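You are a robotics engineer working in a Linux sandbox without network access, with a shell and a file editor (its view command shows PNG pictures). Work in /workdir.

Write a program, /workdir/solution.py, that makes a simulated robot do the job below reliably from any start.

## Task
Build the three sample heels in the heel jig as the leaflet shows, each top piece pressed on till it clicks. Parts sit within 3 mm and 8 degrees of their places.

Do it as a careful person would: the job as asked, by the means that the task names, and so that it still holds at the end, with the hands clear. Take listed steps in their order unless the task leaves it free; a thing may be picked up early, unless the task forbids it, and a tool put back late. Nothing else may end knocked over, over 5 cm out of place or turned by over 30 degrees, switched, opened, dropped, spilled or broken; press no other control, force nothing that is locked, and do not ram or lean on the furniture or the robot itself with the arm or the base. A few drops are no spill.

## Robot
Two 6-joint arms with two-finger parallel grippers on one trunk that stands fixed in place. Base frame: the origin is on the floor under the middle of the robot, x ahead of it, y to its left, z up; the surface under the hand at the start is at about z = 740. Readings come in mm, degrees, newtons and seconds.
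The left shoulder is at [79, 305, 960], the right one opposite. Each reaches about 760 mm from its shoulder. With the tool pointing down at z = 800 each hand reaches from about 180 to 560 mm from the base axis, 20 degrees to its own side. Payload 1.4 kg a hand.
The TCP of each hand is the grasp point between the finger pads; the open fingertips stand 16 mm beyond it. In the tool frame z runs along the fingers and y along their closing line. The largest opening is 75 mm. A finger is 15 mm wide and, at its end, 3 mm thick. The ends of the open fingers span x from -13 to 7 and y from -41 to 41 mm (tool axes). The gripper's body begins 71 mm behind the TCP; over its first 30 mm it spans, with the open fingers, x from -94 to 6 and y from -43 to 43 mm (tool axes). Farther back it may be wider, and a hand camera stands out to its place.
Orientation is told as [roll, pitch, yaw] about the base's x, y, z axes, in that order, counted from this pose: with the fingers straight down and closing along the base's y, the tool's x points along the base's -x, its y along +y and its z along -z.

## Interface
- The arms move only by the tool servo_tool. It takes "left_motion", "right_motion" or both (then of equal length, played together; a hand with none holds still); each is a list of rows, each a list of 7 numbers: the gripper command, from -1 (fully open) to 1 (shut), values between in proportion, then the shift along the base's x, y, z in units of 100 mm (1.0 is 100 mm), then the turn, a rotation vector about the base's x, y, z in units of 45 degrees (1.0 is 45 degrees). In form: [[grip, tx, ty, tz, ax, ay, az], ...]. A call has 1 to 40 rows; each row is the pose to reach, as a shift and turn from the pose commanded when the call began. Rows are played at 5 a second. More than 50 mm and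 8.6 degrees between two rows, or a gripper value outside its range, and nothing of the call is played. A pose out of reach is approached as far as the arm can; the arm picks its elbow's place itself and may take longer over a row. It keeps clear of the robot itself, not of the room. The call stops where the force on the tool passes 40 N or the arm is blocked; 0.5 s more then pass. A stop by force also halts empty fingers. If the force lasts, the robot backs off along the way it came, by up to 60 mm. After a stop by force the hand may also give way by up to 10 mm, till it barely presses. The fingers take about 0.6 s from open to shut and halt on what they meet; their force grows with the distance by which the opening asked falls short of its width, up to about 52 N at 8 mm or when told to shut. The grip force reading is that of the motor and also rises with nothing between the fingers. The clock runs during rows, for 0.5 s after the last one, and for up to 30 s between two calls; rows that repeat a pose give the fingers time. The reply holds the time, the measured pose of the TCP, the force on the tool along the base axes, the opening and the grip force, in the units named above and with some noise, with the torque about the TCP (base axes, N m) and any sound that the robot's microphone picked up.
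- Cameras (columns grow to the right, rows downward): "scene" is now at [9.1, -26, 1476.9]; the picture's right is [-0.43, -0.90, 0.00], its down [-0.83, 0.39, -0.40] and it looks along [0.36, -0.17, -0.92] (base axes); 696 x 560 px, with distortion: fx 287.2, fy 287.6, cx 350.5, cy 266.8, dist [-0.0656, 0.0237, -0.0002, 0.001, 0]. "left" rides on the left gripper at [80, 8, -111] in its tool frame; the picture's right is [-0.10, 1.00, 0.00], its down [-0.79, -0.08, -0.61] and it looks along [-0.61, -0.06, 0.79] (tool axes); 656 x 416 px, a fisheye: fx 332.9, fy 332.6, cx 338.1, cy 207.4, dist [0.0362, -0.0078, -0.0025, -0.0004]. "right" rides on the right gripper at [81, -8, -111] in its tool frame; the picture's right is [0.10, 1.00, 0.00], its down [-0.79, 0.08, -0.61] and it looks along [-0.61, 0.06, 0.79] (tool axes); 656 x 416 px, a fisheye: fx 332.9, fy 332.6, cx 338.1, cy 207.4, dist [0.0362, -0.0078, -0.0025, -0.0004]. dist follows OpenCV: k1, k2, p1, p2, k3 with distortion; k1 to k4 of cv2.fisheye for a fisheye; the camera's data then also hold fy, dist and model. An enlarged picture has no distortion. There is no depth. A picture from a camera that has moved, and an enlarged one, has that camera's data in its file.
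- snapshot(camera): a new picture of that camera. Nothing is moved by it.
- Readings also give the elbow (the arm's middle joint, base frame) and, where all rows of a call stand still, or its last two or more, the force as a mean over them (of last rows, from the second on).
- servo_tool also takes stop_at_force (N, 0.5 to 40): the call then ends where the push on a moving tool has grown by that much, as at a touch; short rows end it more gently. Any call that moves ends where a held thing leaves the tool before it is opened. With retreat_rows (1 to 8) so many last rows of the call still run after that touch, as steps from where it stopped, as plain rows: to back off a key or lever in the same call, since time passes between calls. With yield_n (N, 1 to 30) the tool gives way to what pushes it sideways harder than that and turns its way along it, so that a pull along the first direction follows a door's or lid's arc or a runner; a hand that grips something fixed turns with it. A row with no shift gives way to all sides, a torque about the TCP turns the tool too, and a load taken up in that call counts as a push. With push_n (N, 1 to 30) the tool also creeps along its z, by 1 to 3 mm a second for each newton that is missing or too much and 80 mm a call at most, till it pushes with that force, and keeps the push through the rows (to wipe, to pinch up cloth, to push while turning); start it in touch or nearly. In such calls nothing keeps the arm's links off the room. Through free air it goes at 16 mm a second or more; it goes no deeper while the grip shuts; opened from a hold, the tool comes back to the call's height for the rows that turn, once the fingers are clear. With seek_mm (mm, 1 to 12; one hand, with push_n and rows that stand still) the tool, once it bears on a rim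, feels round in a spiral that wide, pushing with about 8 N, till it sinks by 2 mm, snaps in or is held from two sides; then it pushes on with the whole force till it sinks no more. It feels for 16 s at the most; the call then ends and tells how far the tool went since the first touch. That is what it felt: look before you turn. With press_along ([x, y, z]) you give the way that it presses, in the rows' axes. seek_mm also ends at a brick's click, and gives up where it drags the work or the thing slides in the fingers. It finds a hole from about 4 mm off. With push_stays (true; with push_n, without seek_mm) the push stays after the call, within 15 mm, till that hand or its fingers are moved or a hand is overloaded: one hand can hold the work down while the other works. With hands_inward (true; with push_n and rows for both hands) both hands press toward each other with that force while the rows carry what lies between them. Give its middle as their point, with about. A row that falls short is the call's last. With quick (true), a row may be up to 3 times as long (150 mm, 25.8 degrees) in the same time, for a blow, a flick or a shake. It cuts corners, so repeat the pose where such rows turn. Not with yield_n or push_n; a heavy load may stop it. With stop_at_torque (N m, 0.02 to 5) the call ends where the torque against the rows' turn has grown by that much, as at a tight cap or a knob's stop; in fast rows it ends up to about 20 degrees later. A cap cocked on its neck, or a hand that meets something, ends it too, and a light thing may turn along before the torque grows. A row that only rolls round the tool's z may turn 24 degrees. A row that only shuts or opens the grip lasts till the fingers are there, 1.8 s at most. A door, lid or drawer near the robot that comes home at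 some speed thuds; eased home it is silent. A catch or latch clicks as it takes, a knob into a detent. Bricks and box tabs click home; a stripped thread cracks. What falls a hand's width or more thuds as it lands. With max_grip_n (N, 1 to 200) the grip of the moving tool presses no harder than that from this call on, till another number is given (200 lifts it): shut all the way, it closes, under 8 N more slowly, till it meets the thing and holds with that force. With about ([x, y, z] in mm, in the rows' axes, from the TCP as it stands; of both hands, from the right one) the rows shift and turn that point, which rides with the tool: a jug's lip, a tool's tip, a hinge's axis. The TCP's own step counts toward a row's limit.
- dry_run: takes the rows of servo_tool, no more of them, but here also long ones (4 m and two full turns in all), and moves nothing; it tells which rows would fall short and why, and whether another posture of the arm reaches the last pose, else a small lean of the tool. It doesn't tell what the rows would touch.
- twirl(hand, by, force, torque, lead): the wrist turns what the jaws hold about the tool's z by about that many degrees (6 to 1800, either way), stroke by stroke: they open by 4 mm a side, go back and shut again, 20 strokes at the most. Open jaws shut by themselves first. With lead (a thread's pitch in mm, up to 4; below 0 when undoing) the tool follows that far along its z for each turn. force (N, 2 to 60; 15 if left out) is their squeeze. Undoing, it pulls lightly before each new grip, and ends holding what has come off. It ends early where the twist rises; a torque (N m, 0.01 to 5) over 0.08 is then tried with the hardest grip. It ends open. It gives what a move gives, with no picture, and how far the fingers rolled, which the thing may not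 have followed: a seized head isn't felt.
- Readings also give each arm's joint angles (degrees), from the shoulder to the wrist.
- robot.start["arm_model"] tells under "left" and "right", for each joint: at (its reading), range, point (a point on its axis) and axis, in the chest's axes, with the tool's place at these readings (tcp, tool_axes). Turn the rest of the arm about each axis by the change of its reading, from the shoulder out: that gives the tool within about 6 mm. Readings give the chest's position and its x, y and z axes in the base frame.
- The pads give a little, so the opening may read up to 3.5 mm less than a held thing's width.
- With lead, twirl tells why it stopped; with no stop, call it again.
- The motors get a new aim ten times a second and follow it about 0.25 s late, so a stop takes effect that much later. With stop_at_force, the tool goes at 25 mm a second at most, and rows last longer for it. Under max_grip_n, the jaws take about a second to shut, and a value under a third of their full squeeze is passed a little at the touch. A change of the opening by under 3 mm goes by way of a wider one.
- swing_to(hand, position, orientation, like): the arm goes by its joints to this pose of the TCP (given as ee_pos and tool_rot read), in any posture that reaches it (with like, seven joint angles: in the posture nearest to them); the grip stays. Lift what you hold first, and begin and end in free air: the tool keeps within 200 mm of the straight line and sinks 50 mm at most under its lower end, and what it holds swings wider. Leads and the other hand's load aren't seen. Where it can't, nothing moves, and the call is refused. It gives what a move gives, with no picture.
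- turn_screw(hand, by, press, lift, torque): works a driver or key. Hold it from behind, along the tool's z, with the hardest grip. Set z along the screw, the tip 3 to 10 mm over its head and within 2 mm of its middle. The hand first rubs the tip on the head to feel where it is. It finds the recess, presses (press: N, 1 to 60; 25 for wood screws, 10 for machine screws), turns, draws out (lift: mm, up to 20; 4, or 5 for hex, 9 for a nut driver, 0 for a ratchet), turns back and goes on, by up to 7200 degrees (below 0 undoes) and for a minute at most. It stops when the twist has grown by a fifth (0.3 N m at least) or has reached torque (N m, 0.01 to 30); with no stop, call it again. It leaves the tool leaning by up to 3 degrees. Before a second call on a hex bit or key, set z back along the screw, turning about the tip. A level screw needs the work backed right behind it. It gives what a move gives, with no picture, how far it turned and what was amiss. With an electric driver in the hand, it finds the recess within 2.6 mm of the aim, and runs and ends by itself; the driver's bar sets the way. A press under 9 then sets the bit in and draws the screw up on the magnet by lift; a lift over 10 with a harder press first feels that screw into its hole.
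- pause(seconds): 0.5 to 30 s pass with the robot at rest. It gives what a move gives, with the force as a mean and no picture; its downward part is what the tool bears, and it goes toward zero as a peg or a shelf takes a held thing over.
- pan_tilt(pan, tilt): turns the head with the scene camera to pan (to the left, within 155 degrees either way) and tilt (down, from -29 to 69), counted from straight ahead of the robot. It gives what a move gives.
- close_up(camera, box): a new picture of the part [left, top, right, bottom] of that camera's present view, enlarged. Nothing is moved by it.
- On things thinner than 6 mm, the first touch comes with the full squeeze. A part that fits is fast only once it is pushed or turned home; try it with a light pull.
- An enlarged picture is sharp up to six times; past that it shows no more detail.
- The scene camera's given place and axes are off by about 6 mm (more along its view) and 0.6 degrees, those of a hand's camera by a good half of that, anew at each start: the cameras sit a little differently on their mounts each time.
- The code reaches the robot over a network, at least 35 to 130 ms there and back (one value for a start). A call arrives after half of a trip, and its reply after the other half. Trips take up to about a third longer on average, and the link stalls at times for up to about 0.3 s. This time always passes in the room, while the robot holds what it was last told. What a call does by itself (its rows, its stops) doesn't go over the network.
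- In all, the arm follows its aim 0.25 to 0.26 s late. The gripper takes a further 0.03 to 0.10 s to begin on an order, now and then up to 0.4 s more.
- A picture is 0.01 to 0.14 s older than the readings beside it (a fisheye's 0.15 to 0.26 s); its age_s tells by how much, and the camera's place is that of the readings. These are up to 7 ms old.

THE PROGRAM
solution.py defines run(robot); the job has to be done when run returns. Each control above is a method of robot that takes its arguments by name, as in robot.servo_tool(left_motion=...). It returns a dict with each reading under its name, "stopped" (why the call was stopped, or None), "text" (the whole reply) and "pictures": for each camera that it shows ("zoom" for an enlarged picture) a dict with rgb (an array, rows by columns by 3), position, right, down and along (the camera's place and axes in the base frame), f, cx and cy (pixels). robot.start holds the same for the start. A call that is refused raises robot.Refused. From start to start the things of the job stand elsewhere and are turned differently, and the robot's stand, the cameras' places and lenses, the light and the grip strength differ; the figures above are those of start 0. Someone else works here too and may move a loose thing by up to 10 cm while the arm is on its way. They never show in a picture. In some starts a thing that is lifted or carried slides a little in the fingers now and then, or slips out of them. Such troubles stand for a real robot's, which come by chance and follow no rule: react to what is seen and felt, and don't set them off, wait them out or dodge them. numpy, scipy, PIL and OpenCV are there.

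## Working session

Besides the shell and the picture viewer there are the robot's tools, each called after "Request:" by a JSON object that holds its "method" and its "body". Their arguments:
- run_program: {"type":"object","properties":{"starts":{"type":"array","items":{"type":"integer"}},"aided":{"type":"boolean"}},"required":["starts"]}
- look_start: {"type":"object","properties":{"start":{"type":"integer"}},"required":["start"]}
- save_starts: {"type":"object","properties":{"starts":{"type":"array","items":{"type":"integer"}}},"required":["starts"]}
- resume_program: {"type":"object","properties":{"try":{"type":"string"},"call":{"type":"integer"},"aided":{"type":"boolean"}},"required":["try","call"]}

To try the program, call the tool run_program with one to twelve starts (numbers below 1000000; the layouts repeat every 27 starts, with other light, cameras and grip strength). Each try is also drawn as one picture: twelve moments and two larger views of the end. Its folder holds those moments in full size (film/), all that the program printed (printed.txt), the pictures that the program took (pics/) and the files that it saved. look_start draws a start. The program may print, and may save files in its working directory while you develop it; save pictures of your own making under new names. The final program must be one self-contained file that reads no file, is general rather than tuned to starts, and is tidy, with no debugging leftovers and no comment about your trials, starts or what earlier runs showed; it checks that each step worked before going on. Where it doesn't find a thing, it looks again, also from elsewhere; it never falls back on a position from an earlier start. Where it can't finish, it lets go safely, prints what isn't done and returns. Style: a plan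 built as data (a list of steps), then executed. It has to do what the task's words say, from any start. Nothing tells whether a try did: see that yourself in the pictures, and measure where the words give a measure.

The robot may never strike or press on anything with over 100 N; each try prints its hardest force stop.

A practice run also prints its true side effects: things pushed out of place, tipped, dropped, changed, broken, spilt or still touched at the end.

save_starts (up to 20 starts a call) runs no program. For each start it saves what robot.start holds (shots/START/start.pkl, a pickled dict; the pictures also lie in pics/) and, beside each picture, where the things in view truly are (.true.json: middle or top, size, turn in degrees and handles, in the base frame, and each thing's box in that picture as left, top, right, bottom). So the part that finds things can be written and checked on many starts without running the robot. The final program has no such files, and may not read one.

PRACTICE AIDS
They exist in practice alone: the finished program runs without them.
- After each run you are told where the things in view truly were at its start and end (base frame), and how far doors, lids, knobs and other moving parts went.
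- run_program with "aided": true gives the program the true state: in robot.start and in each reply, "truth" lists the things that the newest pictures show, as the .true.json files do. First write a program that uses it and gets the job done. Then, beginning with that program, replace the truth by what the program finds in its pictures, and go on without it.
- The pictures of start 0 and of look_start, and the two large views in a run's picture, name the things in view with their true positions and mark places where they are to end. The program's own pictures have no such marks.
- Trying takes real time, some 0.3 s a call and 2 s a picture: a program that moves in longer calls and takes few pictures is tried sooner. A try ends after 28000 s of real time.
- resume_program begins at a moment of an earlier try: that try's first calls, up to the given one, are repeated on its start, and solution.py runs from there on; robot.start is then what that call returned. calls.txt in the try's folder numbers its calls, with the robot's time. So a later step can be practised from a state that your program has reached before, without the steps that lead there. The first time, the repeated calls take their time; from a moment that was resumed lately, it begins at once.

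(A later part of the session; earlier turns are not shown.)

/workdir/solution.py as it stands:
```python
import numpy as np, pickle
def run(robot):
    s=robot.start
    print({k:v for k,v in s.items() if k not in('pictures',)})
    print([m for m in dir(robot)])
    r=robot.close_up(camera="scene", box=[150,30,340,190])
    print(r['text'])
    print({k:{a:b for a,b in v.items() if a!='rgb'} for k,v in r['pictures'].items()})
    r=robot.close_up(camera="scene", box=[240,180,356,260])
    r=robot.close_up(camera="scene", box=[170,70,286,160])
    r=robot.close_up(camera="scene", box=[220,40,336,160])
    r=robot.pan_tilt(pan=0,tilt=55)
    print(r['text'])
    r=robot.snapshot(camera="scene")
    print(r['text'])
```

View /tmp/m0.png

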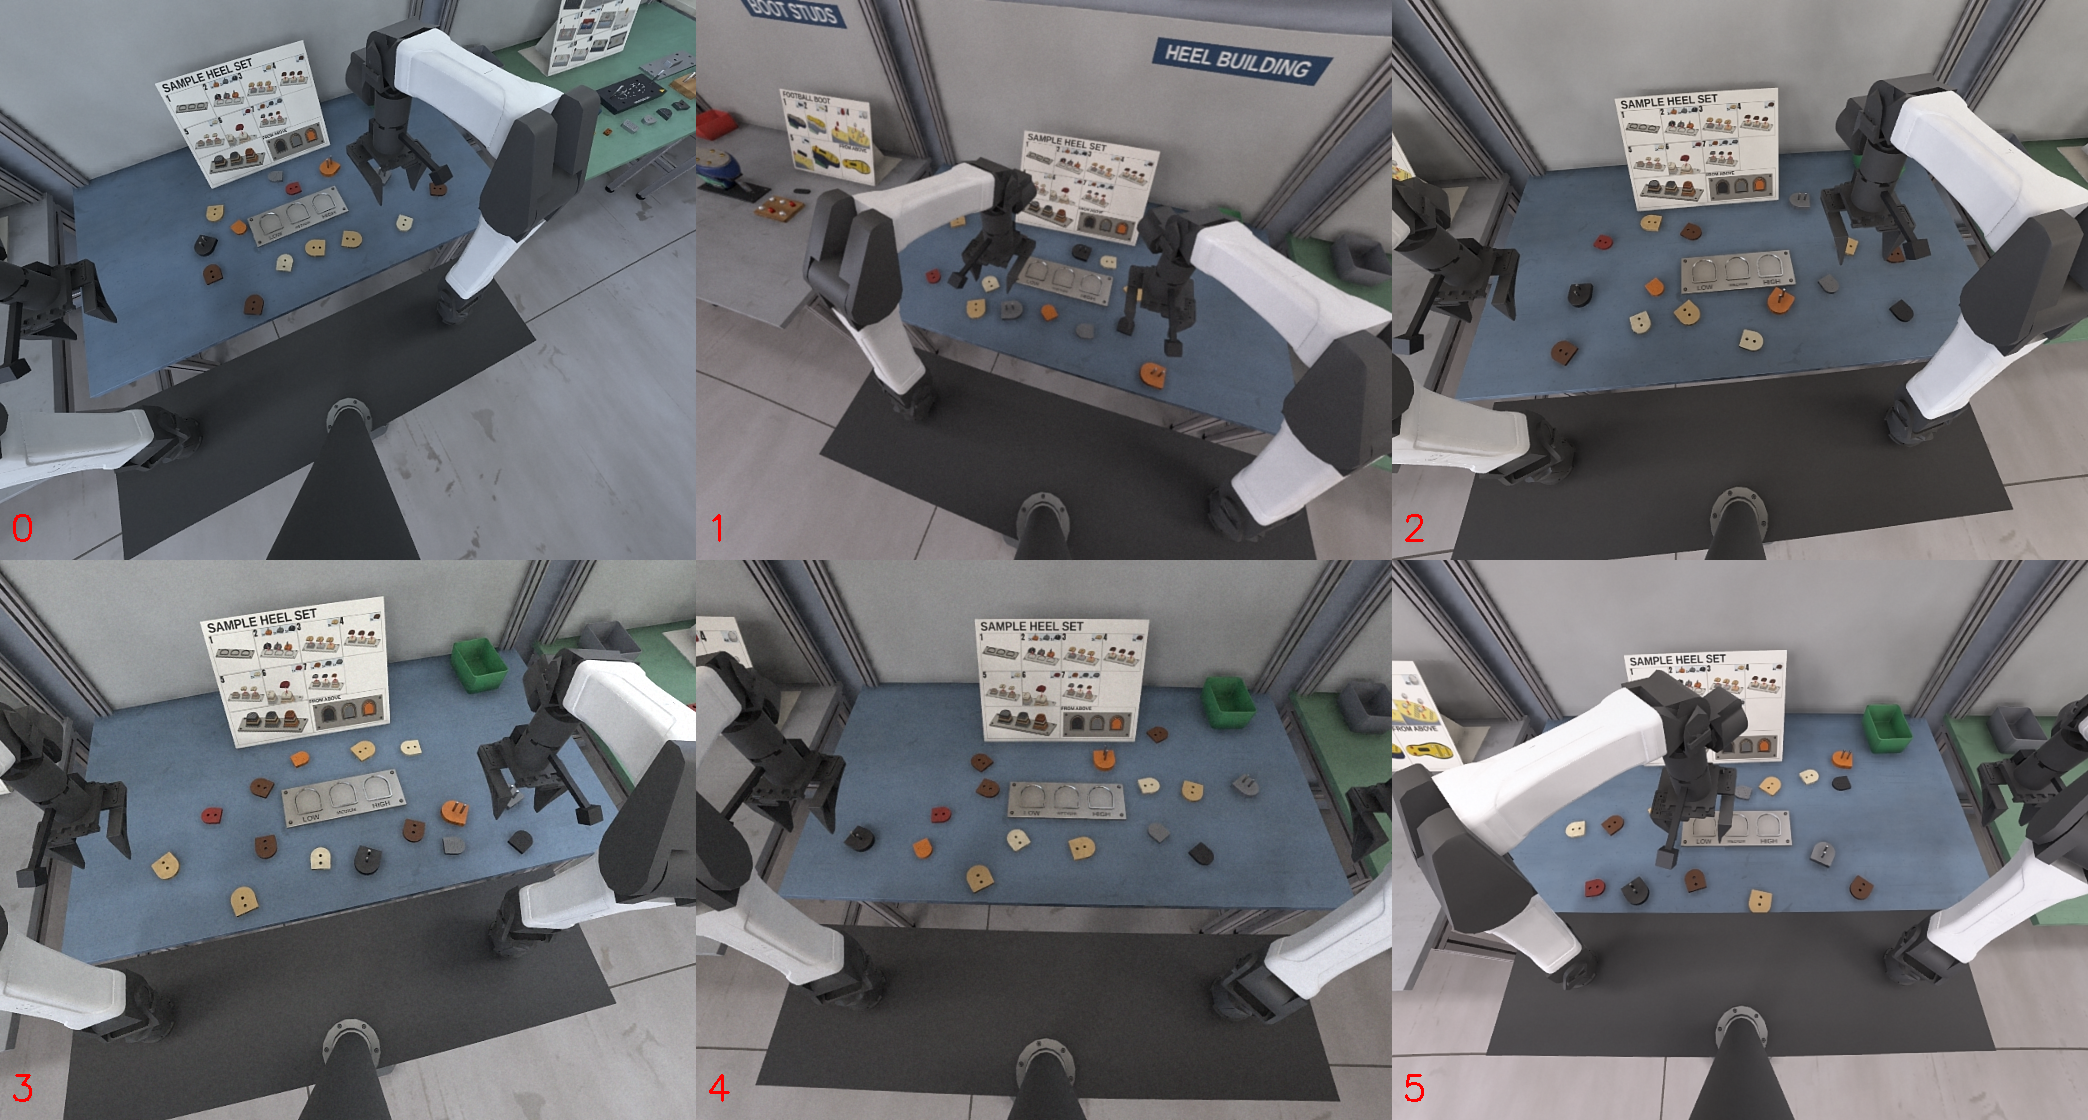

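View /tmp/m6.png

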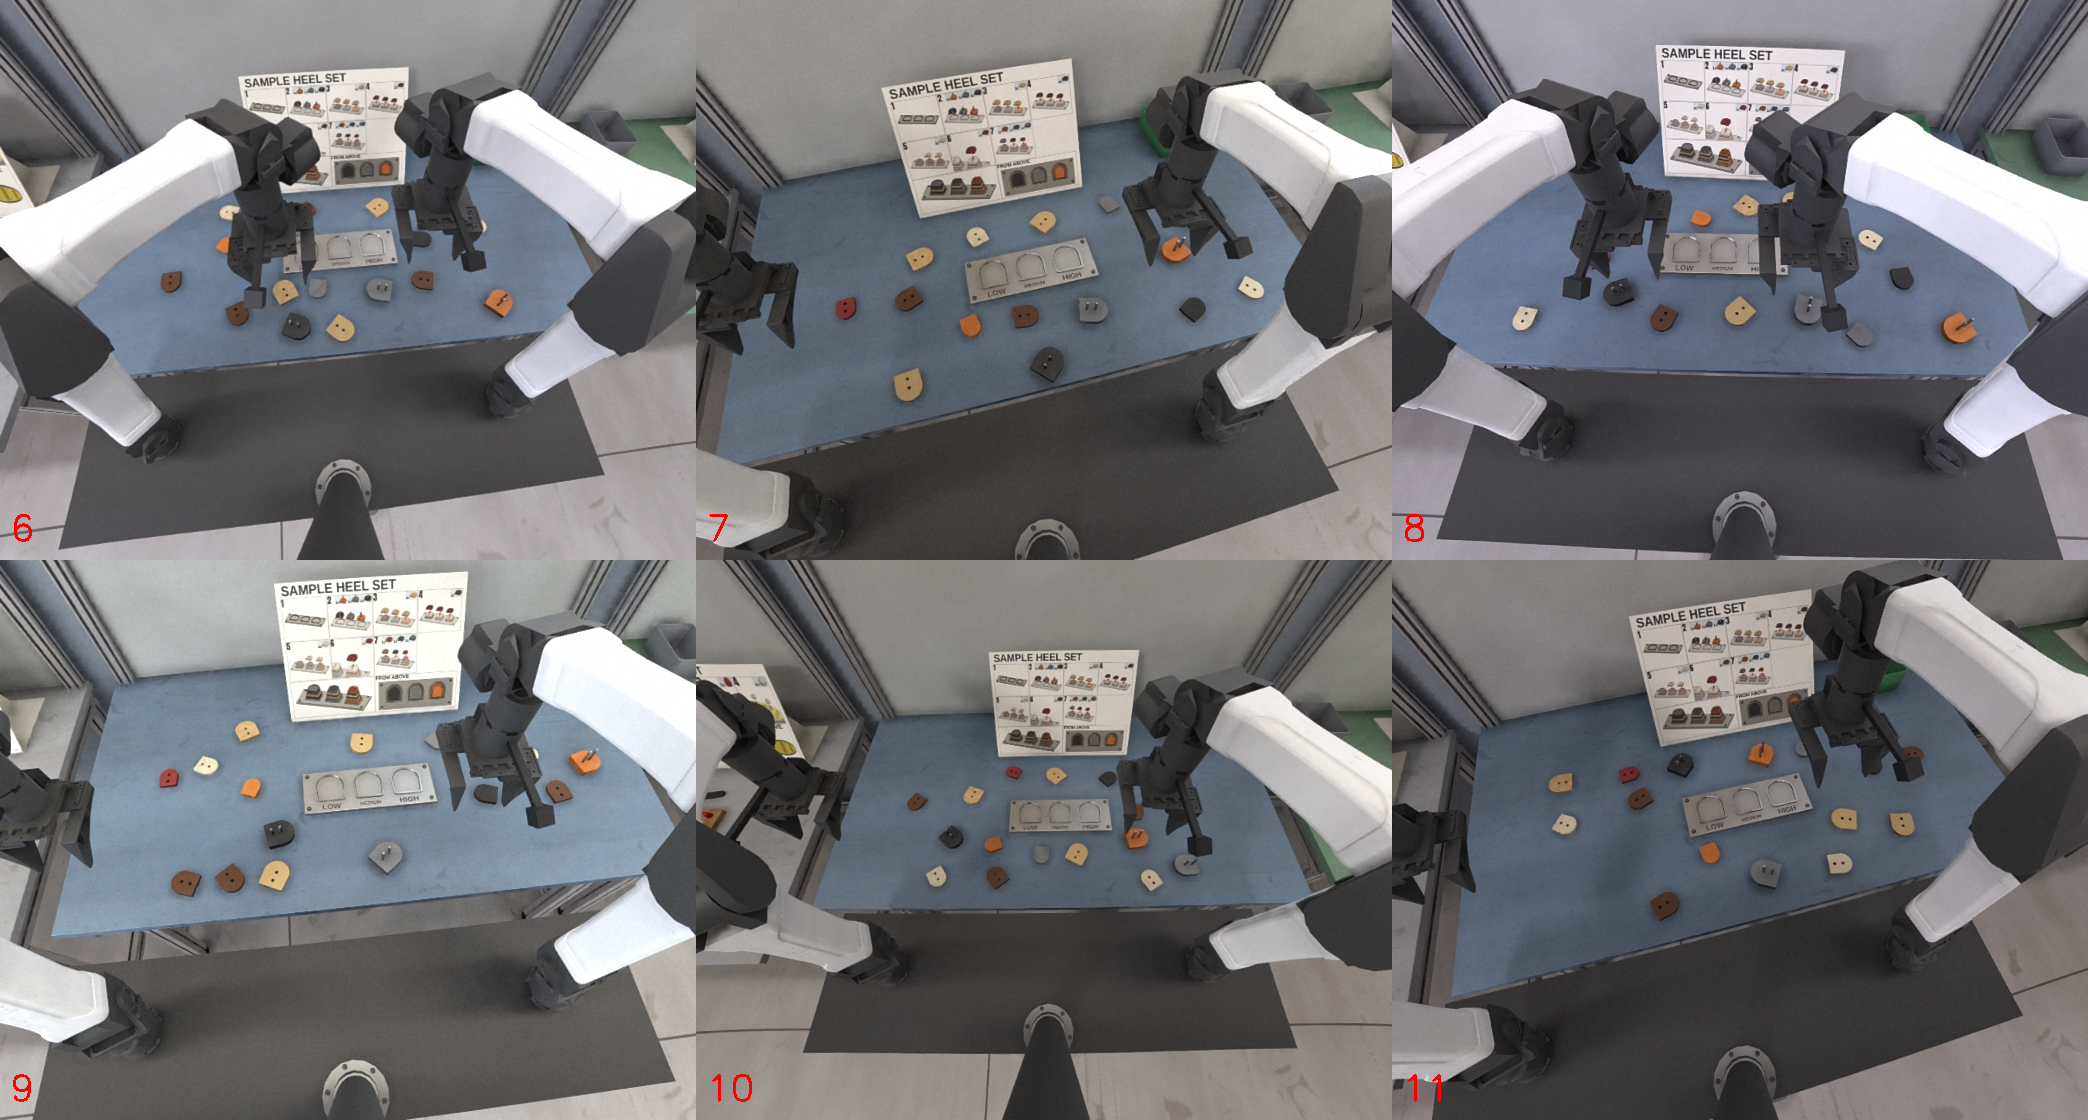

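```bash
mkdir -p /workdir/dev; cd /workdir; cat > /tmp/m.py <<'E'
import pickle, json, numpy as np, cv2
np.set_printoptions(precision=1,suppress=True,linewidth=200)
allp=[]
for s in range(20):
    th={}
    for c in ('scene','left','right'):
        for t in json.load(open(f'shots/{s}/pics/000_{c}.true.json'))['things']:
            th[(t['name'],tuple(t['centre']))]=t
    P=np.array([t['centre'] for t in th.values()])
    dl=np.hypot(P[:,0]-60,P[:,1]-300); dr=np.hypot(P[:,0]-60,P[:,1]+300)
    D=np.hypot(*(P[:,None,:2]-P[None,:,:2]).transpose(2,0,1))+np.eye(len(P))*999
    print(s,len(th),set(t['foot_top_z'][0] for t in th.values()),P.min(0)[:2],P.max(0)[:2],'mind',round(D.min()),np.sort(np.minimum(dl,dr))[[0,1,-5,-4,-3,-2,-1]], set((t['name']) for t in th.values() if 'lift' not in t['name'] and 'seat' not in t['name']), set(t['tilt'] for t in th.values()))
    allp+= [(t['name'],tuple(t['size'])) for t in th.values()]
print(sorted(set(allp)))
d=pickle.load(open(f'shots/3/start.pkl','rb'))
print(d['arm_model'])
E
python3 /tmp/m.py
```

```text
0 15 {740.0} [ 304. -529.] [703. 197.] mind 79 [299.1 305.6 581.6 586.6 593.  652.3 664.9] {'top piece'} {0}
1 15 {740.0} [ 302. -245.] [652. 538.] mind 93 [271.  282.9 567.  599.4 613.3 633.3 633.4] {'top piece'} {0}
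2 15 {740.0} [ 276. -464.] [688. 380.] mind 98 [242.6 284.9 463.  533.4 589.1 599.4 630.4] {'top piece'} {0}
3 15 {740.0} [ 263. -483.] [603. 334.] mind 85 [225.2 241.6 430.9 514.1 517.9 549.6 617. ] {'top piece'} {0}
4 15 {740.0} [ 305. -509.] [749. 447.] mind 95 [284.2 311.1 508.  548.4 585.4 604.  689. ] {'top piece'} {0}
5 15 {740.0} [ 212. -312.] [648. 448.] mind 88 [184.1 184.4 535.1 538.2 553.8 554.1 588.1] {'top piece'} {0}
6 15 {740.0} [ 255. -422.] [618. 385.] mind 81 [247.3 269.1 454.4 461.4 554.4 560.  604.7] {'top piece'} {0}
7 15 {740.0} [ 247. -555.] [604. 322.] mind 107 [231.2 249.6 492.8 519.1 544.4 551.  598.2] {'top piece'} {0}
8 15 {740.0} [ 276. -429.] [622. 477.] mind 102 [227.1 263.7 492.1 532.1 551.1 593.9 614.4] {'top piece'} {0}
9 15 {740.0} [ 329. -606.] [719. 364.] mind 89 [272.  284.3 558.5 561.7 569.8 620.  668.6] {'top piece'} {0}
10 15 {740.0} [ 269. -366.] [626. 393.] mind 88 [211.4 220.4 466.4 482.5 546.8 599.3 614. ] {'top piece'} {0}
11 15 {740.0} [ 268. -590.] [639. 287.] mind 81 [208.1 283.2 528.6 541.9 579.1 591.7 626.6] {'top piece'} {0}
12 15 {740.0} [ 207. -484.] [620. 310.] mind 81 [176.3 186.9 458.  462.9 495.  533.4 589.5] {'top piece'} {0}
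13 15 {740.0} [ 288. -498.] [703. 361.] mind 92 [267.6 289.5 481.6 531.1 596.7 599.  645.9] {'top piece'} {0}
14 15 {740.0} [ 317. -435.] [653. 493.] mind 82 [275.8 286.4 474.1 498.6 567.1 593.4 628.9] {'top piece'} {0}
15 15 {740.0} [ 207. -334.] [593. 545.] mind 94 [150.9 217.6 412.6 418.7 461.5 514.6 540.2] {'top piece'} {0}
16 15 {740.0} [ 292. -503.] [659. 364.] mind 86 [261.  293.1 496.  539.2 557.6 592.4 617.3] {'top piece'} {0}
17 15 {740.0} [ 324. -383.] [677. 429.] mind 98 [284.9 299.6 512.8 585.8 586.7 633.2 661.7] {'top piece'} {0}
18 15 {740.0} [ 291. -425.] [651. 408.] mind 79 [265.5 279.3 557.1 580.8 620.5 621.5 655.2] {'top piece'} {0}
19 16 {740.0} [ 226. -298.] [726. 506.] mind 77 [174.2 193.1 506.9 521.5 529.7 560.3 723.6] {'top piece', 'leaflet'} {0}
[('high heel seat', (56.0, 60.0, 52.0)), ('large lift', (52.0, 57.0, 8.0)), ('leaflet', (420.0, 193.0, 265.0)), ('low heel seat', (56.0, 60.0, 36.0)), ('medium heel seat', (56.0, 60.0, 44.0)), ('middling lift', (49.0, 54.0, 8.0)), ('small lift', (45.0, 51.0, 8.0)), ('tiny lift', (42.0, 48.0, 8.0)), ('top piece', (38.0, 44.0, 9.0)), ('top piece', (42.0, 48.0, 9.0)), ('top piece', (45.0, 51.0, 9.0))]
{'left': {'at': [-8.62, 7.68, 0.0, 102.79, 70.14, 90.68, -8.48], 'range': [[-148.0, 173.0], [-88.0, 118.0], [0.0, 0.0], [2.0, 175.0], [-88.0, 88.0], [2.0, 178.0], [-118.0, 118.0]], 'point': [[60.0, 300.0, -40.9], [79.8, 303.0, 0.0], [79.8, 303.0, 0.0], [114.6, 308.3, 261.6], [362.3, 345.8, 232.2], [400.6, 351.6, 157.7], [361.1, 346.1, 122.9]], 'axis': [[0.0, 0.0, -1.0], [-0.1498, 0.9887, 0.0], [0.0, 0.0, 0.0], [-0.1498, 0.9887, 0.0], [-0.1498, 0.9887, 0.0], [0.9887, 0.1498, -0.0107], [0.0123, -0.0101, 0.9999]], 'slides': [False, False, False, False, False, False, False], 'tcp': [315.5, 347.3, -7.6], 'tool_axes':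 [[-0.9999, -0.0024, 0.0123], [-0.0023, 0.9999, 0.0101], [-0.0123, 0.0101, -0.9999]]}, 'right': {'at': [-16.08, -6.47, 0.0, 116.08, 70.05, 89.71, -16.9], 'range': [[-148.0, 173.0], [-88.0, 118.0], [0.0, 0.0], [2.0, 175.0], [-88.0, 88.0], [2.0, 178.0], [-118.0, 118.0]], 'point': [[60.0, -300.0, -40.9], [79.2, -305.5, 0.0], [79.2, -305.5, 0.0], [50.7, -297.3, 262.3], [291.8, -366.8, 236.6], [330.1, -377.8, 162.8], [292.4, -366.8, 127.3]], 'axis': [[0.0, 0.0, 1.0], [0.2769, 0.9609, 0.0], [0.0, 0.0, 0.0], [0.2769, 0.9609, 0.0], [0.2769, 0.9609, 0.0], [-0.9609, 0.2769, -0.0058], [0.007, 0.0033, -1.0]], 'slides': [False, False, False, False, False, False, False], 'tcp': [249.3, -367.0, -4.0], 'tool_axes': [[-0.9999, -0.0143, -0.007], [-0.0144, 0.9999, 0.0032], [0.007, 0.0033, -1.0]]}}
```

```bash
cd /workdir/dev; cat > kin.py <<'E'
import numpy as np
from scipy.spatial.transform import Rotation as Rot
DOWN=np.diag([-1.,1.,-1.])
def rot(axis,deg): return Rot.from_euler(axis,deg,degrees=True).as_matrix()
def toolR(yaw,tilt,roll=0): return rot('z',yaw)@rot('y',-tilt)@rot('x',roll)@DOWN
def ik(side,p,R):
    base=np.array([60,300. if side=='left' else -300.,960])
    W=p-166.8*R[:,2]-44.5*R[:,0]-base
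    az=np.arctan2(W[1],W[0]); r=np.array([np.cos(az),np.sin(az),0]); n=np.array([-r[1],r[0],0])
    z=R[:,2]; d=z-(z@n)*n; d/=np.linalg.norm(d)
    J=W-73.7*d; a,b=J@r-20,J[2]; L=np.hypot(a,b)
    if L>516: return L,None
    al=np.arccos((264**2+L*L-252.2**2)/(2*264*L)); be=np.arccos((252.2**2+L*L-264**2)/(2*252.2*L))
    e=np.arctan2(b,a)
    q2=90-np.degrees(e+al); fore=np.degrees(e-be)
    inner=180-np.degrees(al+be)
    dd=np.degrees(np.arctan2(d[2],d@r))
    a5=np.cross(d,n)
    q5=np.degrees(np.arcsin(z@n))
    q6=np.degrees(np.arctan2(-R[:,1]@a5,-R[:,0]@a5))
    return L,np.array([np.degrees(az),q2,inner,fore-dd,q5,q6])
if __name__=='__main__':
    np.set_printoptions(precision=1,suppress=True,linewidth=200)
    R=Rot.from_euler('xyz',[.4,-.3,0],degrees=True).as_matrix()@DOWN
    print(ik('right',np.array([295.8,-261.2,1015.2]),R),[7.7, 2.3, 0.0, 94.2, 83.1, 89.6, 7.7])
    R=Rot.from_euler('xyz',[.6,.5,.3],degrees=True).as_matrix()@DOWN
    print(ik('left',np.array([307.9, 378.3, 954.8]),R),[-14.6, 7.2, 0.0, 102.7, 70.4, 90.7, -14.4])
    for p in [(450,0),(510,-50),(510,0),(560,0),(560,-80),(510,80)]:
        for t in (0,10,20,25,30,35,40): print(p,t,ik('right',np.array([*p,790.]),toolR(0,t)))
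    for t in (0,15,25,35,45,50):
        row=[]
        for yaw in range(0,181,15):
            ok=[d for d in range(100,760,2) if (q:=ik('right',np.array([60+d,-300,755.]),toolR(yaw,t)))[0]<508 and abs(q[1][5])<116]
            row.append((min(ok),max(ok)) if ok else None)
        print(t,row)
E
python3 kin.py
```

```text
(np.float64(394.90886613631966), array([ 7.7,  2.5, 99.8, 97. ,  0.4, -7.7])) [7.7, 2.3, 0.0, 94.2, 83.1, 89.6, 7.7]
(np.float64(368.67875095429537), array([ 14.6,   7.3,  91.1,  84.2,   0.7, -14.3])) [-14.6, 7.2, 0.0, 102.7, 70.4, 90.7, -14.4]
(450, 0) 0 (np.float64(512.8745102448577), array([ 34.6,  75.7, 167. ,  91.2,   0. , -34.6]))
(450, 0) 10 (np.float64(479.45479410104707), array([ 36.5,  59.8, 136.5,  68.7,  -5.9, -36.1]))
(450, 0) 20 (np.float64(445.90063718294846), array([ 38.7,  51.1, 119.5,  52.5, -12.3, -37. ]))
(450, 0) 25 (np.float64(429.28068328733235), array([ 39.8,  47.8, 112.5,  45. , -15.7, -37.1]))
(450, 0) 30 (np.float64(412.88823175287325), array([ 41. ,  45.1, 106.2,  37.5, -19.1, -37. ]))
(450, 0) 35 (np.float64(396.82644070547497), array([ 42.2,  43. , 100.5,  30.1, -22.7, -36.6]))
(450, 0) 40 (np.float64(381.21161865963273), array([ 43.4,  41.4,  95.2,  22.5, -26.2, -36. ]))
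(510, -50) 0 (np.float64(538.7359054629965), None)
(510, -50) 10 (np.float64(502.11650089635236), array([ 28.3,  68.3, 153.2,  76. ,  -4.7, -27.9]))
(510, -50) 20 (np.float64(464.99044021928796), array([ 29.9,  55.9, 128.5,  55.1,  -9.8, -28.4]))
(510, -50) 25 (np.float64(446.49374701529473), array([ 30.8,  51.8, 119.7,  46.1, -12.5, -28.4]))
(510, -50) 30 (np.float64(428.20126352629813), array([ 31.7,  48.5, 112.1,  37.4, -15.2, -28.1]))
(510, -50) 35 (np.float64(410.25372535416875), array([ 32.6,  45.8, 105.2,  28.9, -18. , -27.7]))
(510, -50) 40 (np.float64(392.81469299681976), array([ 33.6,  43.8,  99.1,  20.3, -20.8, -26.9]))
(510, 0) 0 (np.float64(562.8188553846123), None)
(510, 0) 10 (np.float64(527.7980616758333), None)
(510, 0) 20 (np.float64(492.45115592070687), array([ 34.6,  64.5, 145.1,  63.9, -11.2, -33. ]))
(510, 0) 25 (np.float64(474.8869871392872), array([ 35.5,  59.1, 133.8,  53.9, -14.2, -32.9]))
(510, 0) 30 (np.float64(457.5362125223891), array([ 36.5,  55.1, 124.8,  44.8, -17.3, -32.7]))
(510, 0) 35 (np.float64(440.51966179745745), array([ 37.5,  52. , 117.1,  36.1, -20.4, -32.2]))
(510, 0) 40 (np.float64(423.97565621068054), array([ 38.5,  49.6, 110.4,  27.5, -23.6, -31.4]))
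(560, 0) 0 (np.float64(605.7916190439986), None)
(560, 0) 10 (np.float64(569.7245439841491), None)
(560, 0) 20 (np.float64(533.2302098395826), None)
(560, 0) 25 (np.float64(515.073943195483), array([ 32.6,  78.7, 172.4,  72.3, -13.1, -30.1]))
(560, 0) 30 (np.float64(497.1321715655256), array([ 33.4,  67.4, 148.7,  55.6, -16. , -29.7]))
(560, 0) 35 (np.float64(479.53786499786463), array([ 34.2,  62.1, 136.5,  44.4, -18.8, -29.1]))
(560, 0) 40 (np.float64(462.4430972893417), array([ 35.1,  58.4, 127.2,  34.3, -21.7, -28.3]))
(560, -80) 0 (np.float64(571.6291609284208), None)
(560, -80) 10 (np.float64(533.3601421353834), None)
(560, -80) 20 (np.float64(494.4247299822064), array([ 24.4,  65.3, 146.6,  62.9,  -8.1, -23.1]))
(560, -80) 25 (np.float64(474.99673888822934), array([ 25.1,  59.3, 133.9,  51.7, -10.3, -23. ]))
(560, -80) 30 (np.float64(455.77821343099566), array([ 25.8,  54.9, 124. ,  41.7, -12.6, -22.7]))
(560, -80) 35 (np.float64(436.9305859825043), array([ 26.5,  51.5, 115.6,  32.1, -14.8, -22.2]))
(560, -80) 40 (np.float64(418.6403777952357), array([ 27.3,  48.9, 108.4,  22.8, -17.1, -21.5]))
(510, 80) 0 (np.float64(607.745663045114), None)
(510, 80) 10 (np.float64(575.3541617052924), None)
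(510, 80) 20 (np.float64(542.8844060093735), None)
(510, 80) 25 (np.float64(526.8129544815008), None)
(510, 80) 30 (np.float64(510.9616828264908), array([ 43.2,  74.8, 163.7,  66.1, -20. , -39.1]))
(510, 80) 35 (np.float64(495.4218225207418), array([ 44.2,  67.3, 147.4,  53.4, -23.6, -38.5]))
(510, 80) 40 (np.float64(480.2941605955369), array([ 45.2,  63.1, 137. ,  43.4, -27.2, -37.7]))
0 [(100, 482), (100, 482), (100, 486), (100, 494), (100, 502), (100, 512), (100, 524), (100, 536), (100, 546), (100, 122), None, None, None]
15 [(100, 544), (100, 544), (100, 542), (100, 540), (100, 536), (100, 530), (100, 526), (100, 520), None, None, None, None, None]
25 [(100, 588), (100, 586), (100, 580), (100, 568), (100, 556), (100, 540), (100, 522), (180, 506), None, None, None, None, None]
35 [(100, 628), (100, 624), (100, 614), (100, 598), (100, 574), (100, 546), (150, 516), (466, 490), None, None, None, None, None]
45 [(100, 666), (100, 662), (100, 648), (100, 624), (110, 592), (148, 550), (252, 508), None, None, None, None, None, None]
50 [(100, 682), (100, 678), (100, 662), (108, 636), (130, 600), (178, 552), (318, 500), None, None, None, None, None, None]/workdir/dev/kin.py:13: RuntimeWarning: invalid value encountered in arccos
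  al=np.arccos((264**2+L*L-252.2**2)/(2*264*L)); be=np.arccos((252.2**2+L*L-264**2)/(2*252.2*L))
```

```bash
cd /workdir/dev; cat > base0.py <<'E'
import numpy as np, pickle, time, os
from scipy.spatial.transform import Rotation as Rot
np.set_printoptions(precision=2,suppress=True,linewidth=200)
DOWN=np.diag([-1.,1.,-1.])
def rot(axis,deg): return Rot.from_euler(axis,deg,degrees=True).as_matrix()
def toolR(yaw,tilt,roll=0): return rot('z',yaw)@rot('y',-tilt)@rot('x',roll)@DOWN
def rv(R): return np.degrees(Rot.from_matrix(R).as_rotvec())
def ex(v): return Rot.from_rotvec(np.radians(v)).as_matrix()
class Arm:
    def __init__(s,robot,side):
        s.robot=robot; s.side=side; s.read(robot.start); s.cp=s.p.copy(); s.cR=s.R.copy(); s.g=-1
    def read(s,r):
        s.r=r; s.p=np.array(r[s.side+'_ee_pos']); s.R=rot('xyz',r[s.side+'_tool_rot'])@DOWN
        s.F=np.array(r[s.side+'_ft_force']); s.gap=r[s.side+'_finger_gap']; s.q=np.array(r[s.side+'_joint angles'])
    def play(s,rows,**k):
        r=s.robot.servo_tool(**{s.side+'_motion':[[float(s.g),*map(float,np.array(d)/100),*map(float,np.array(w)/45)] for d,w in rows]},**k)
        s.cp=s.cp+rows[-1][0]; s.cR=ex(rows[-1][1])@s.cR
        s.read(r)
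        if r['stopped']: print('STOP',r['stopped'])
        return r
    def go(s,p,R=None,step=30,hold=1,**k):
        d=np.array(p)-s.cp; w=rv(R@s.cR.T) if R is not None else np.zeros(3)
        n=int(max(1,np.ceil(np.linalg.norm(d)/step),np.ceil(np.linalg.norm(w)/7)))
        return s.play([(d*min(1,i/n),w*min(1,i/n)) for i in range(1,n+1+hold)],**k)
    def show(s,tag=''):
        print(tag,'t',s.r['t'],'p',s.p,'p-c',s.p-s.cp,'rot',rv(s.R@s.cR.T),'F',s.F,'gap',s.gap,'q',s.q)
E
cat base0.py > ../solution.py; cat >> ../solution.py <<'E'
def run(robot):
    print(os.getcwd(), os.path.exists('/workdir/dev'))
    a=Arm(robot,'right'); b=Arm(robot,'left')
    log=[]
    def shot(tag,boxes=(),cam='right'):
        r=robot.snapshot(camera=cam); log.append((tag,a.r if cam!='left' else b.r,r['pictures'][cam]))
        for bx in boxes:
            r=robot.close_up(camera=cam,box=bx); log.append((tag+'z',a.r,r['pictures']['zoom']))
    r=a.go([300,-480,900],toolR(0,0)); print(r['text']); print(r.keys(), r['pictures'].keys())
    robot.pan_tilt(pan=-6,tilt=56)
    shot('scene',[[290,225,406,318],[230,200,346,293],[380,200,496,293]],cam='scene')
    a.go([510,-130,860],toolR(0,25)); a.show()
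    shot('jig',[[220,130,460,282],[280,160,390,230]])
    a.go([510,-130,810],toolR(0,25)); a.show()
    shot('jig',[[220,130,460,282],[280,160,390,230]])
    a.go([510,-130,860],toolR(0,0)); a.show()
    a.go([450,-130,860],toolR(0,-10)); a.show()
    shot('jig',[[220,130,460,282]])
    a.go([390,-95,820],toolR(64,0)); a.show()
    shot('lift',[[220,80,460,232]])
    a.go([390,-95,790],toolR(64,0)); a.show()
    shot('lift',[[220,100,460,252]])
    a.go([450,-200,860],toolR(0,20)); a.show()
    a.go([620,-245,830],toolR(0,40)); a.show()
    shot('seat',[[220,60,460,212]])
    a.go([560,-245,830],toolR(0,40)); a.show()
    a.go([450,-200,860],toolR(0,20)); a.show()
    a.go([500,-383,840],toolR(0,20)); a.show()
    shot('seat',[[220,80,460,232]])
    pickle.dump(log,open('log.pkl','wb'))
E
```

```text
(no output)
```

Request:
{"method": "run_program", "body": {"starts": [0], "aided": true}}

```text
start 0: the program ran to its end; ended at 29 s after 33 calls; force stops 0; side effects: none; picture: runs/003_start0/film.png
truly, at the start (base frame, mm): low heel seat middle [531.0, 195.0, 758.0], turned 51.0 degrees; large lift middle [631.0, 140.0, 744.0], turned 71.0 degrees; middling lift middle [439.0, 197.0, 744.0], turned -88.0 degrees; medium heel seat middle [541.0, -383.0, 762.0], turned -55.0 degrees; large lift middle [369.0, -203.0, 744.0], turned 147.0 degrees; middling lift middle [304.0, 116.0, 744.0], turned -118.0 degrees; small lift middle [383.0, 0.0, 744.0], turned -119.0 degrees; high heel seat middle [639.0, -245.0, 766.0], turned 31.0 degrees; large lift middle [390.0, -95.0, 744.0], turned -26.0 degrees; middling lift middle [418.0, -529.0, 744.0], turned 153.0 degrees; small lift middle [352.0, -365.0, 744.0], turned 44.0 degrees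; tiny lift middle [615.0, -110.0, 744.0], turned -4.0 degrees; top piece middle [703.0, -410.0, 744.0], turned -44.0 degrees; top piece middle [686.0, -76.0, 744.0], turned -23.0 degrees; top piece middle [547.0, 85.0, 744.0], turned 113.0 degrees
truly, at the end (base frame, mm): low heel seat middle [531.0, 195.0, 758.0], turned 51.0 degrees; large lift middle [631.0, 140.0, 744.0], turned 71.0 degrees; middling lift middle [439.0, 197.0, 744.0], turned -88.0 degrees; medium heel seat middle [541.0, -383.0, 762.0], turned -55.0 degrees; large lift middle [369.0, -203.0, 744.0], turned 147.0 degrees; middling lift middle [304.0, 116.0, 744.0], turned -118.0 degrees; small lift middle [383.0, 0.0, 744.0], turned -119.0 degrees; high heel seat middle [639.0, -245.0, 766.0], turned 31.0 degrees; large lift middle [390.0, -95.0, 744.0], turned -26.0 degrees; middling lift middle [418.0, -529.0, 744.0], turned 153.0 degrees; small lift middle [352.0, -365.0, 744.0], turned 44.0 degrees; tiny lift middle [615.0, -110.0, 744.0], turned -4.0 degrees; top piece middle [703.0, -410.0, 744.0], turned -44.0 degrees; top piece middle [686.0, -76.0, 744.0], turned -23.0 degrees; top piece middle [547.0, 85.0, 744.0], turned 113.0 degrees; parts bin middle [850.0, -560.0, 775.0], turned -87.0 degrees
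ight_ft_force: [-1.5, 1.3, -0.4]
right_wrist_torque: [0.02, 0.06, -0.03]
right_finger_gap: 75.0
right_grip_force: 0.0
right_joint angles: [-32.1, 15.7, 0.0, 104.7, 59.8, 90.1, -32.2]
right_elbow: [137.0, -349.0, 1213.9]
right joints allow a turn about the tool's z of: [160.0, -80.0]
chest position: [-0.1, 0.0, 960.2]
chest axes: [[1.0, 0.0, 0.0], [0.0, 1.0, 0.0], [0.0, 0.0, 1.0]]
head pan, tilt: [-25.3, 66.6]
dict_keys(['stopped', 'text', 't', 'left_ee_pos', 'left_tool_rot', 'left_ft_force', 'left_wrist_torque', 'left_finger_gap', 'left_grip_force', 'left_joint angles', 'left_elbow', 'right_ee_pos', 'right_tool_rot', 'right_ft_force', 'right_wrist_torque', 'right_finger_gap', 'right_grip_force', 'right_joint angles', 'right_elbow', "right joints allow a turn about the tool's z of", 'chest position', 'chest axes', 'head pan, tilt', 'truth', 'pictures']) dict_keys([])
 t 8.3 p [ 509.4 -132.1  862.5] p-c [-0.6 -2.1  2.5] rot [ 0.27 -0.1   0.13] F [-5.2 -1.  -0.3] gap 75.0 q [21.8 37.   0.  83.2 36.1 98.8 19.8]
 t 10.0 p [ 513.8 -129.1  818.4] p-c [3.8 0.9 8.4] rot [ 0.45 -0.6   0.11] F [ 1.  -0.3  2.1] gap 75.0 q [21.9 41.3  0.  86.6 28.  98.8 20. ]
 t 12.1 p [ 543.4 -115.4  861.8] p-c [33.4 14.6  1.8] rot [  2.97 -10.     0.06] F [-5.6 -1.2 -1.9] gap 75.0 q [19.4 70.8  0.  19.5 79.3 90.5 19.4]
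 t 13.3 p [ 456.7 -131.9  840.4] p-c [  6.7  -1.9 -19.6] rot [ 0.1  -1.8   0.08] F [10.5  2.6 -1.2] gap 75.0 q [19.9 61.4  0.  45.7 80.7 87.1 19.6]
 t 16.4 p [387.2 -97.5 813.6] p-c [-2.8 -2.5 -6.4] rot [ 0.53  0.63 -0.7 ] F [ 6.5  3.4 -1.5] gap 75.0 q [ 34.6  41.2   0.   87.   52.   89.2 -28.7]
 t 17.8 p [391.7 -94.6 794.8] p-c [1.7 0.4 4.8] rot [ 1.61 -1.02 -0.6 ] F [ 0.5 -0.2  2.8] gap 75.0 q [ 34.6  42.4   0.   89.4  46.4  89.3 -28.8]
 t 20.9 p [ 447.2 -198.5  854.9] p-c [-2.8  1.5 -5.1] rot [0.09 0.   1.03] F [4.8 1.8 0.6] gap 75.0 q [ 15.2  24.7   0.  103.3  32.6  94.7  13.4]
 t 22.9 p [ 613.8 -242.8  830.7] p-c [-6.2  2.2  0.7] rot [ 0.08 -0.5  -0.04] F [-5.2 -0.4  2.1] gap 75.0 q [ 6.8 44.7  0.  83.7 11.3 94.3  5.3]
 t 24.4 p [ 556.7 -247.2  820.9] p-c [-3.3 -2.2 -9.1] rot [0.08 0.   0.16] F [ 5.4  1.2 -1.1] gap 75.0 q [  7.1  35.    0.  103.2   2.   94.4   5.3]
 t 26.3 p [ 449.1 -202.4  853.7] p-c [-0.9 -2.4 -6.3] rot [-0.09 -0.5   0.17] F [ 2.4 -0.5 -0.6] gap 75.0 q [ 14.7  24.7   0.  103.7  31.7  95.2  13.7]
 t 28.5 p [ 496.3 -382.6  841.5] p-c [-3.7  0.4  1.5] rot [-0.37 -1.3  -0.14] F [-3.8  1.5  0.6] gap 75.0 q [-11.   33.6   0.   93.1  32.2  86.4 -10.3]
```

```bash
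cd /workdir; head -3 runs/003_start0/printed.txt; ls runs/003_start0 runs/003_start0/pics | tr '\n' ' '; cat > dev/sheet.py <<'E'
import sys, cv2, numpy as np
def sheet(ims,out,cols=3,w=None):
    if w: ims=[cv2.resize(i,(w,int(i.shape[0]*w/i.shape[1])),interpolation=cv2.INTER_AREA) for i in ims]
    H=max(i.shape[0] for i in ims); W=max(i.shape[1] for i in ims)
    cols=min(cols,len(ims)); rows=-(-len(ims)//cols); S=np.zeros((rows*H,cols*W,3),np.uint8)
    for k,i in enumerate(ims): S[k//cols*H:k//cols*H+i.shape[0],k%cols*W:k%cols*W+i.shape[1]]=i
    cv2.imwrite(out,S)
if __name__=='__main__':
    ims=[]
    for f in sys.argv[3:]:
        i=cv2.imread(f); cv2.putText(i,f.split('/')[-1][:-4],(5,18),0,.6,(0,255,255),1); ims.append(i)
    sheet(ims,'/tmp/s.png',int(sys.argv[1]),int(sys.argv[2]) or None)
E
python3 dev/sheet.py 3 0 $(ls runs/003_start0/pics/0{08,09,1?,20}_*.png 2>/dev/null); cat runs/003_start0/pics/010_zoom.json runs/003_start0/pics/008_right.json
```

```text
/workdir/runs/003_start0 True
t: 2.6
left_ee_pos: [308.0, 378.2, 954.8]
runs/003_start0: calls.txt film film.png log.pkl pics printed.txt solution.py  runs/003_start0/pics: 000_left.json 000_left.png 000_right.json 000_right.png 000_scene.json 000_scene.png 003_scene.json 003_scene.png 004_zoom.json 004_zoom.png 005_zoom.json 005_zoom.png 006_zoom.json 006_zoom.png 008_right.json 008_right.png 009_zoom.json 009_zoom.png 010_zoom.json 010_zoom.png 013_right.json 013_right.png 014_zoom.json 014_zoom.png 015_zoom.json 015_zoom.png 018_right.json 018_right.png 019_zoom.json 019_zoom.png 022_right.json 022_right.png 023_zoom.json 023_zoom.png 025_right.json 025_right.png 026_zoom.json 026_zoom.png 030_right.json 030_right.png 031_zoom.json 031_zoom.png 036_right.json 036_right.png 037_zoom.json 037_zoom.png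 {"position": [390.2, -140.9, 928.6], "right": [-0.0895, 0.9954, -0.0364], "down": [0.4539, 0.0733, 0.888], "along": [0.8865, 0.063, -0.4583], "f": 1955.2, "cx": 346.6, "cy": 402.1, "age_s": 0.211}{"position": [390.2, -140.9, 928.5], "right": [-0.0895, 0.9954, -0.0365], "down": [0.4539, 0.0733, 0.888], "along": [0.8865, 0.0629, -0.4583], "f": 332.9, "cx": 338.1, "cy": 207.4, "fy": 332.6, "dist": [0.0362, -0.0078, -0.0025, -0.0004], "model": "fisheye", "age_s": 0.223}
```

View /tmp/s.png

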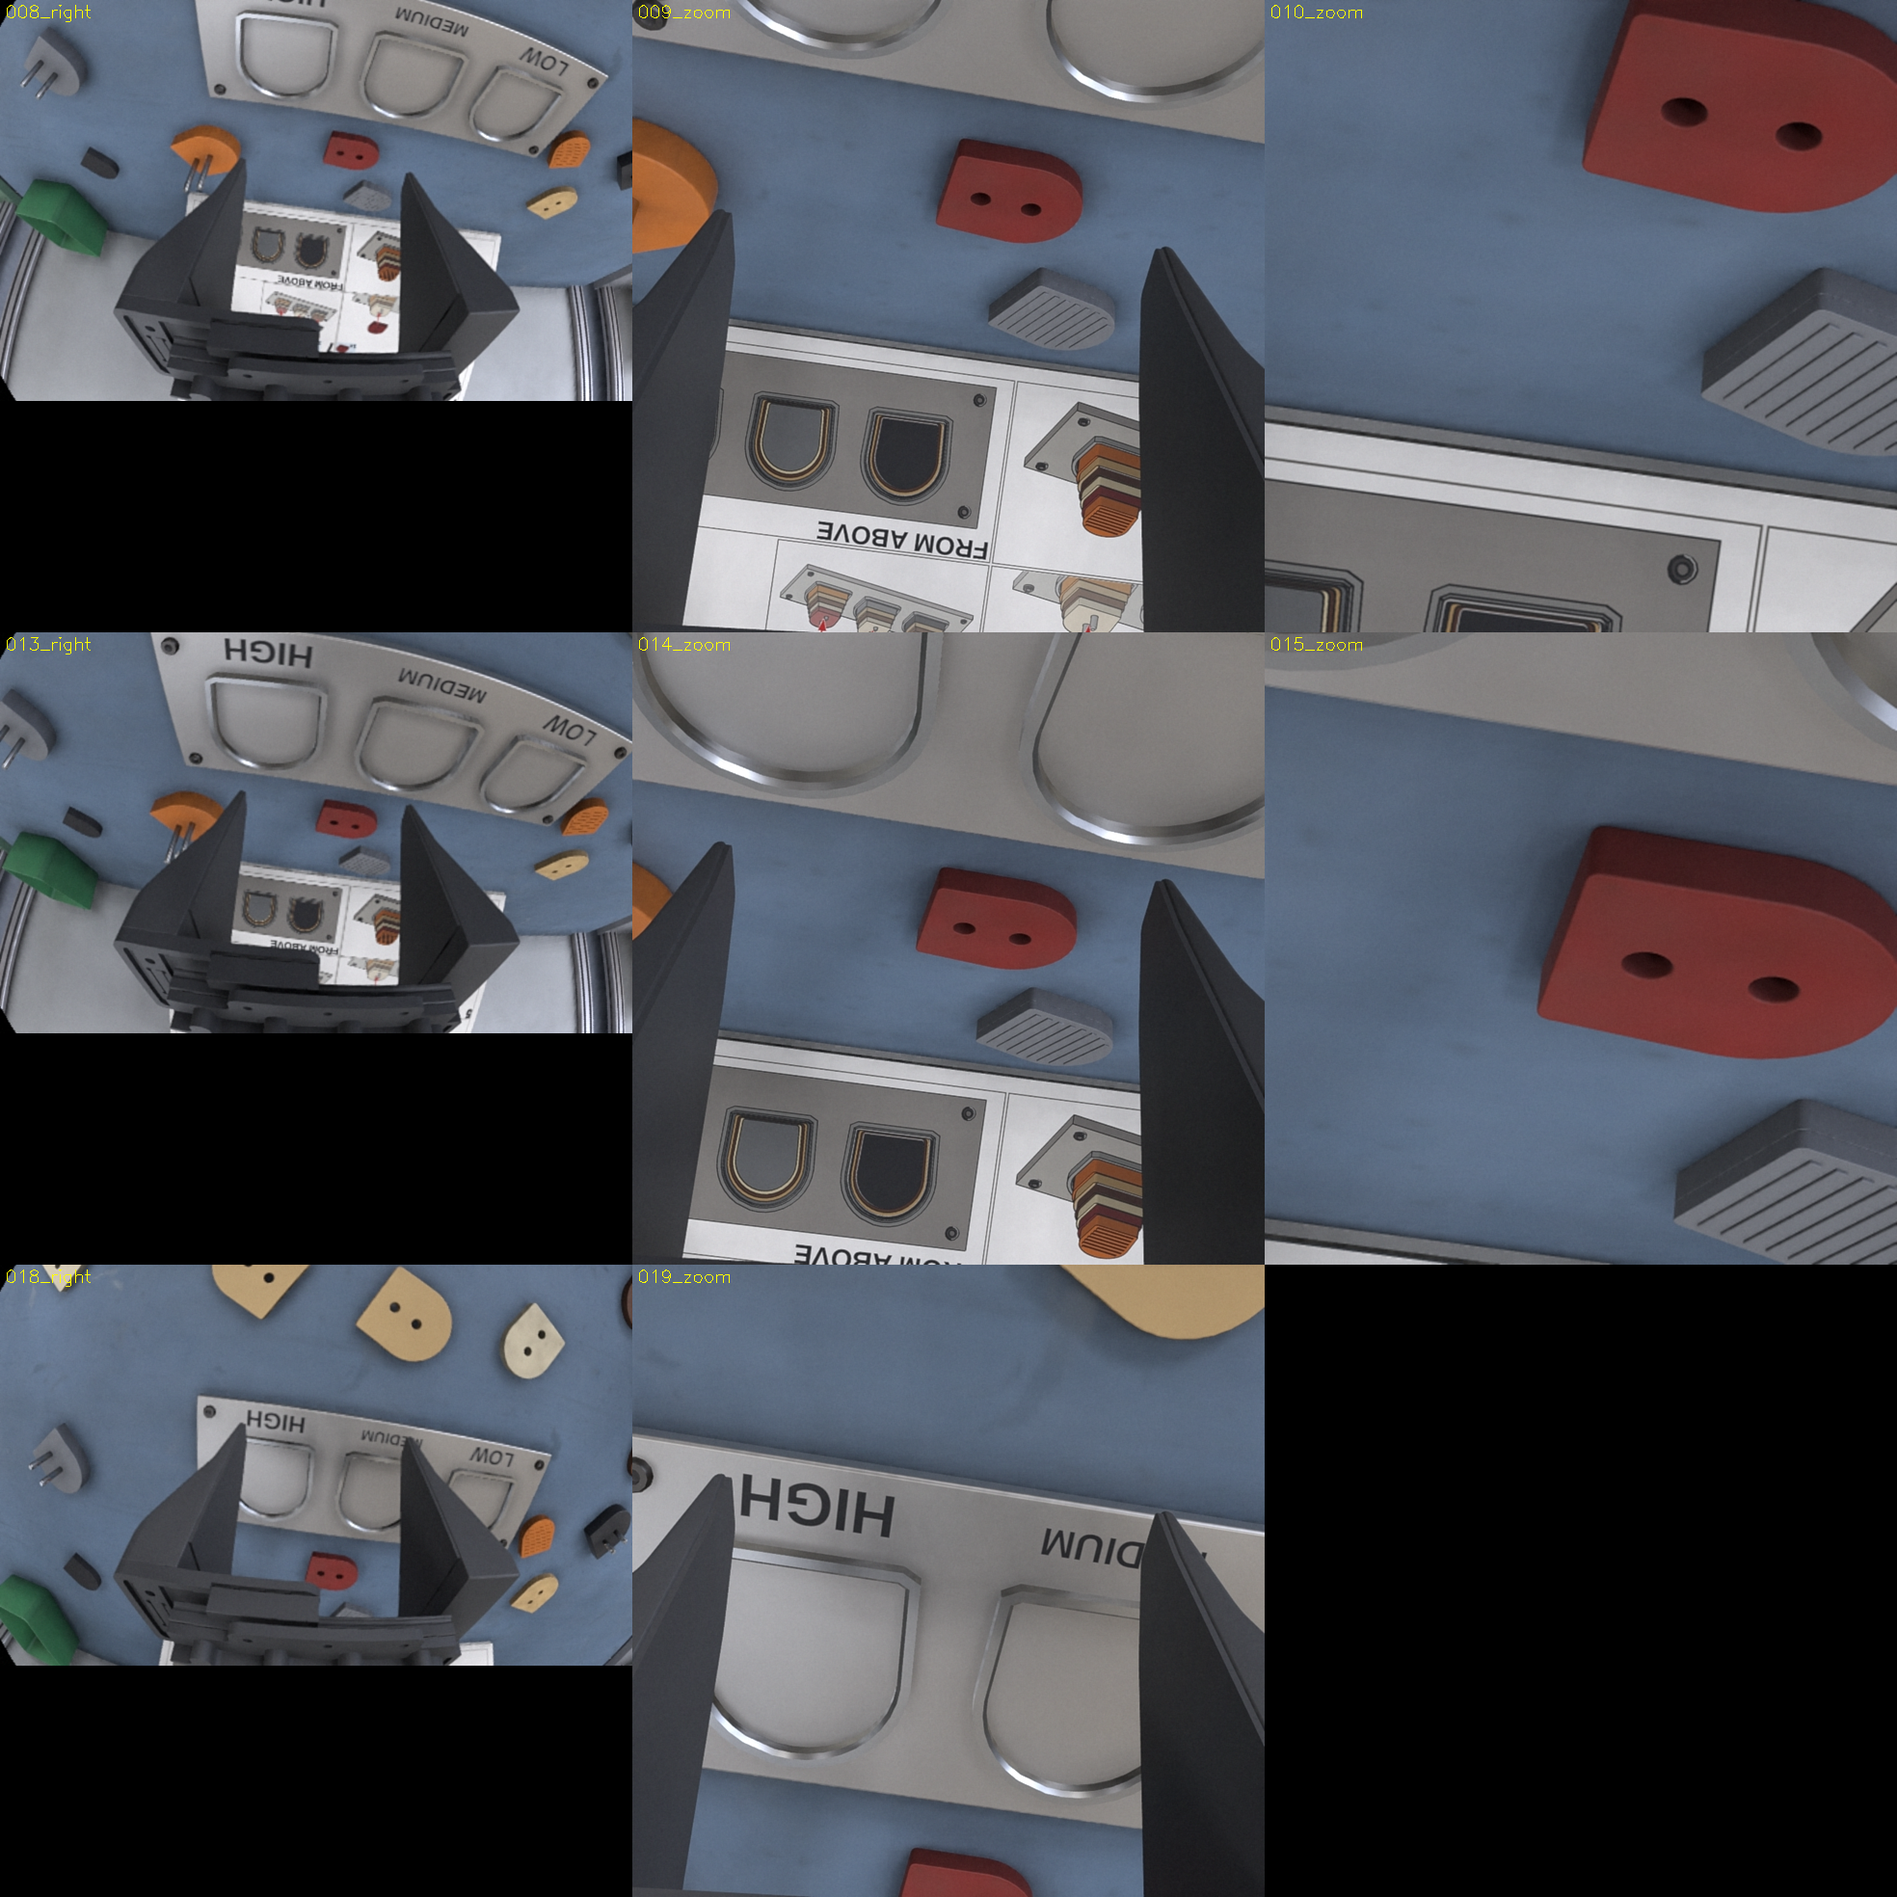

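```bash
cd /workdir; P=runs/003_start0/pics; python3 dev/sheet.py 3 0 $P/025_right.png $P/026_zoom.png $P/004_zoom.png $P/030_right.png $P/031_zoom.png $P/037_zoom.png
```

```text
(no output)
```

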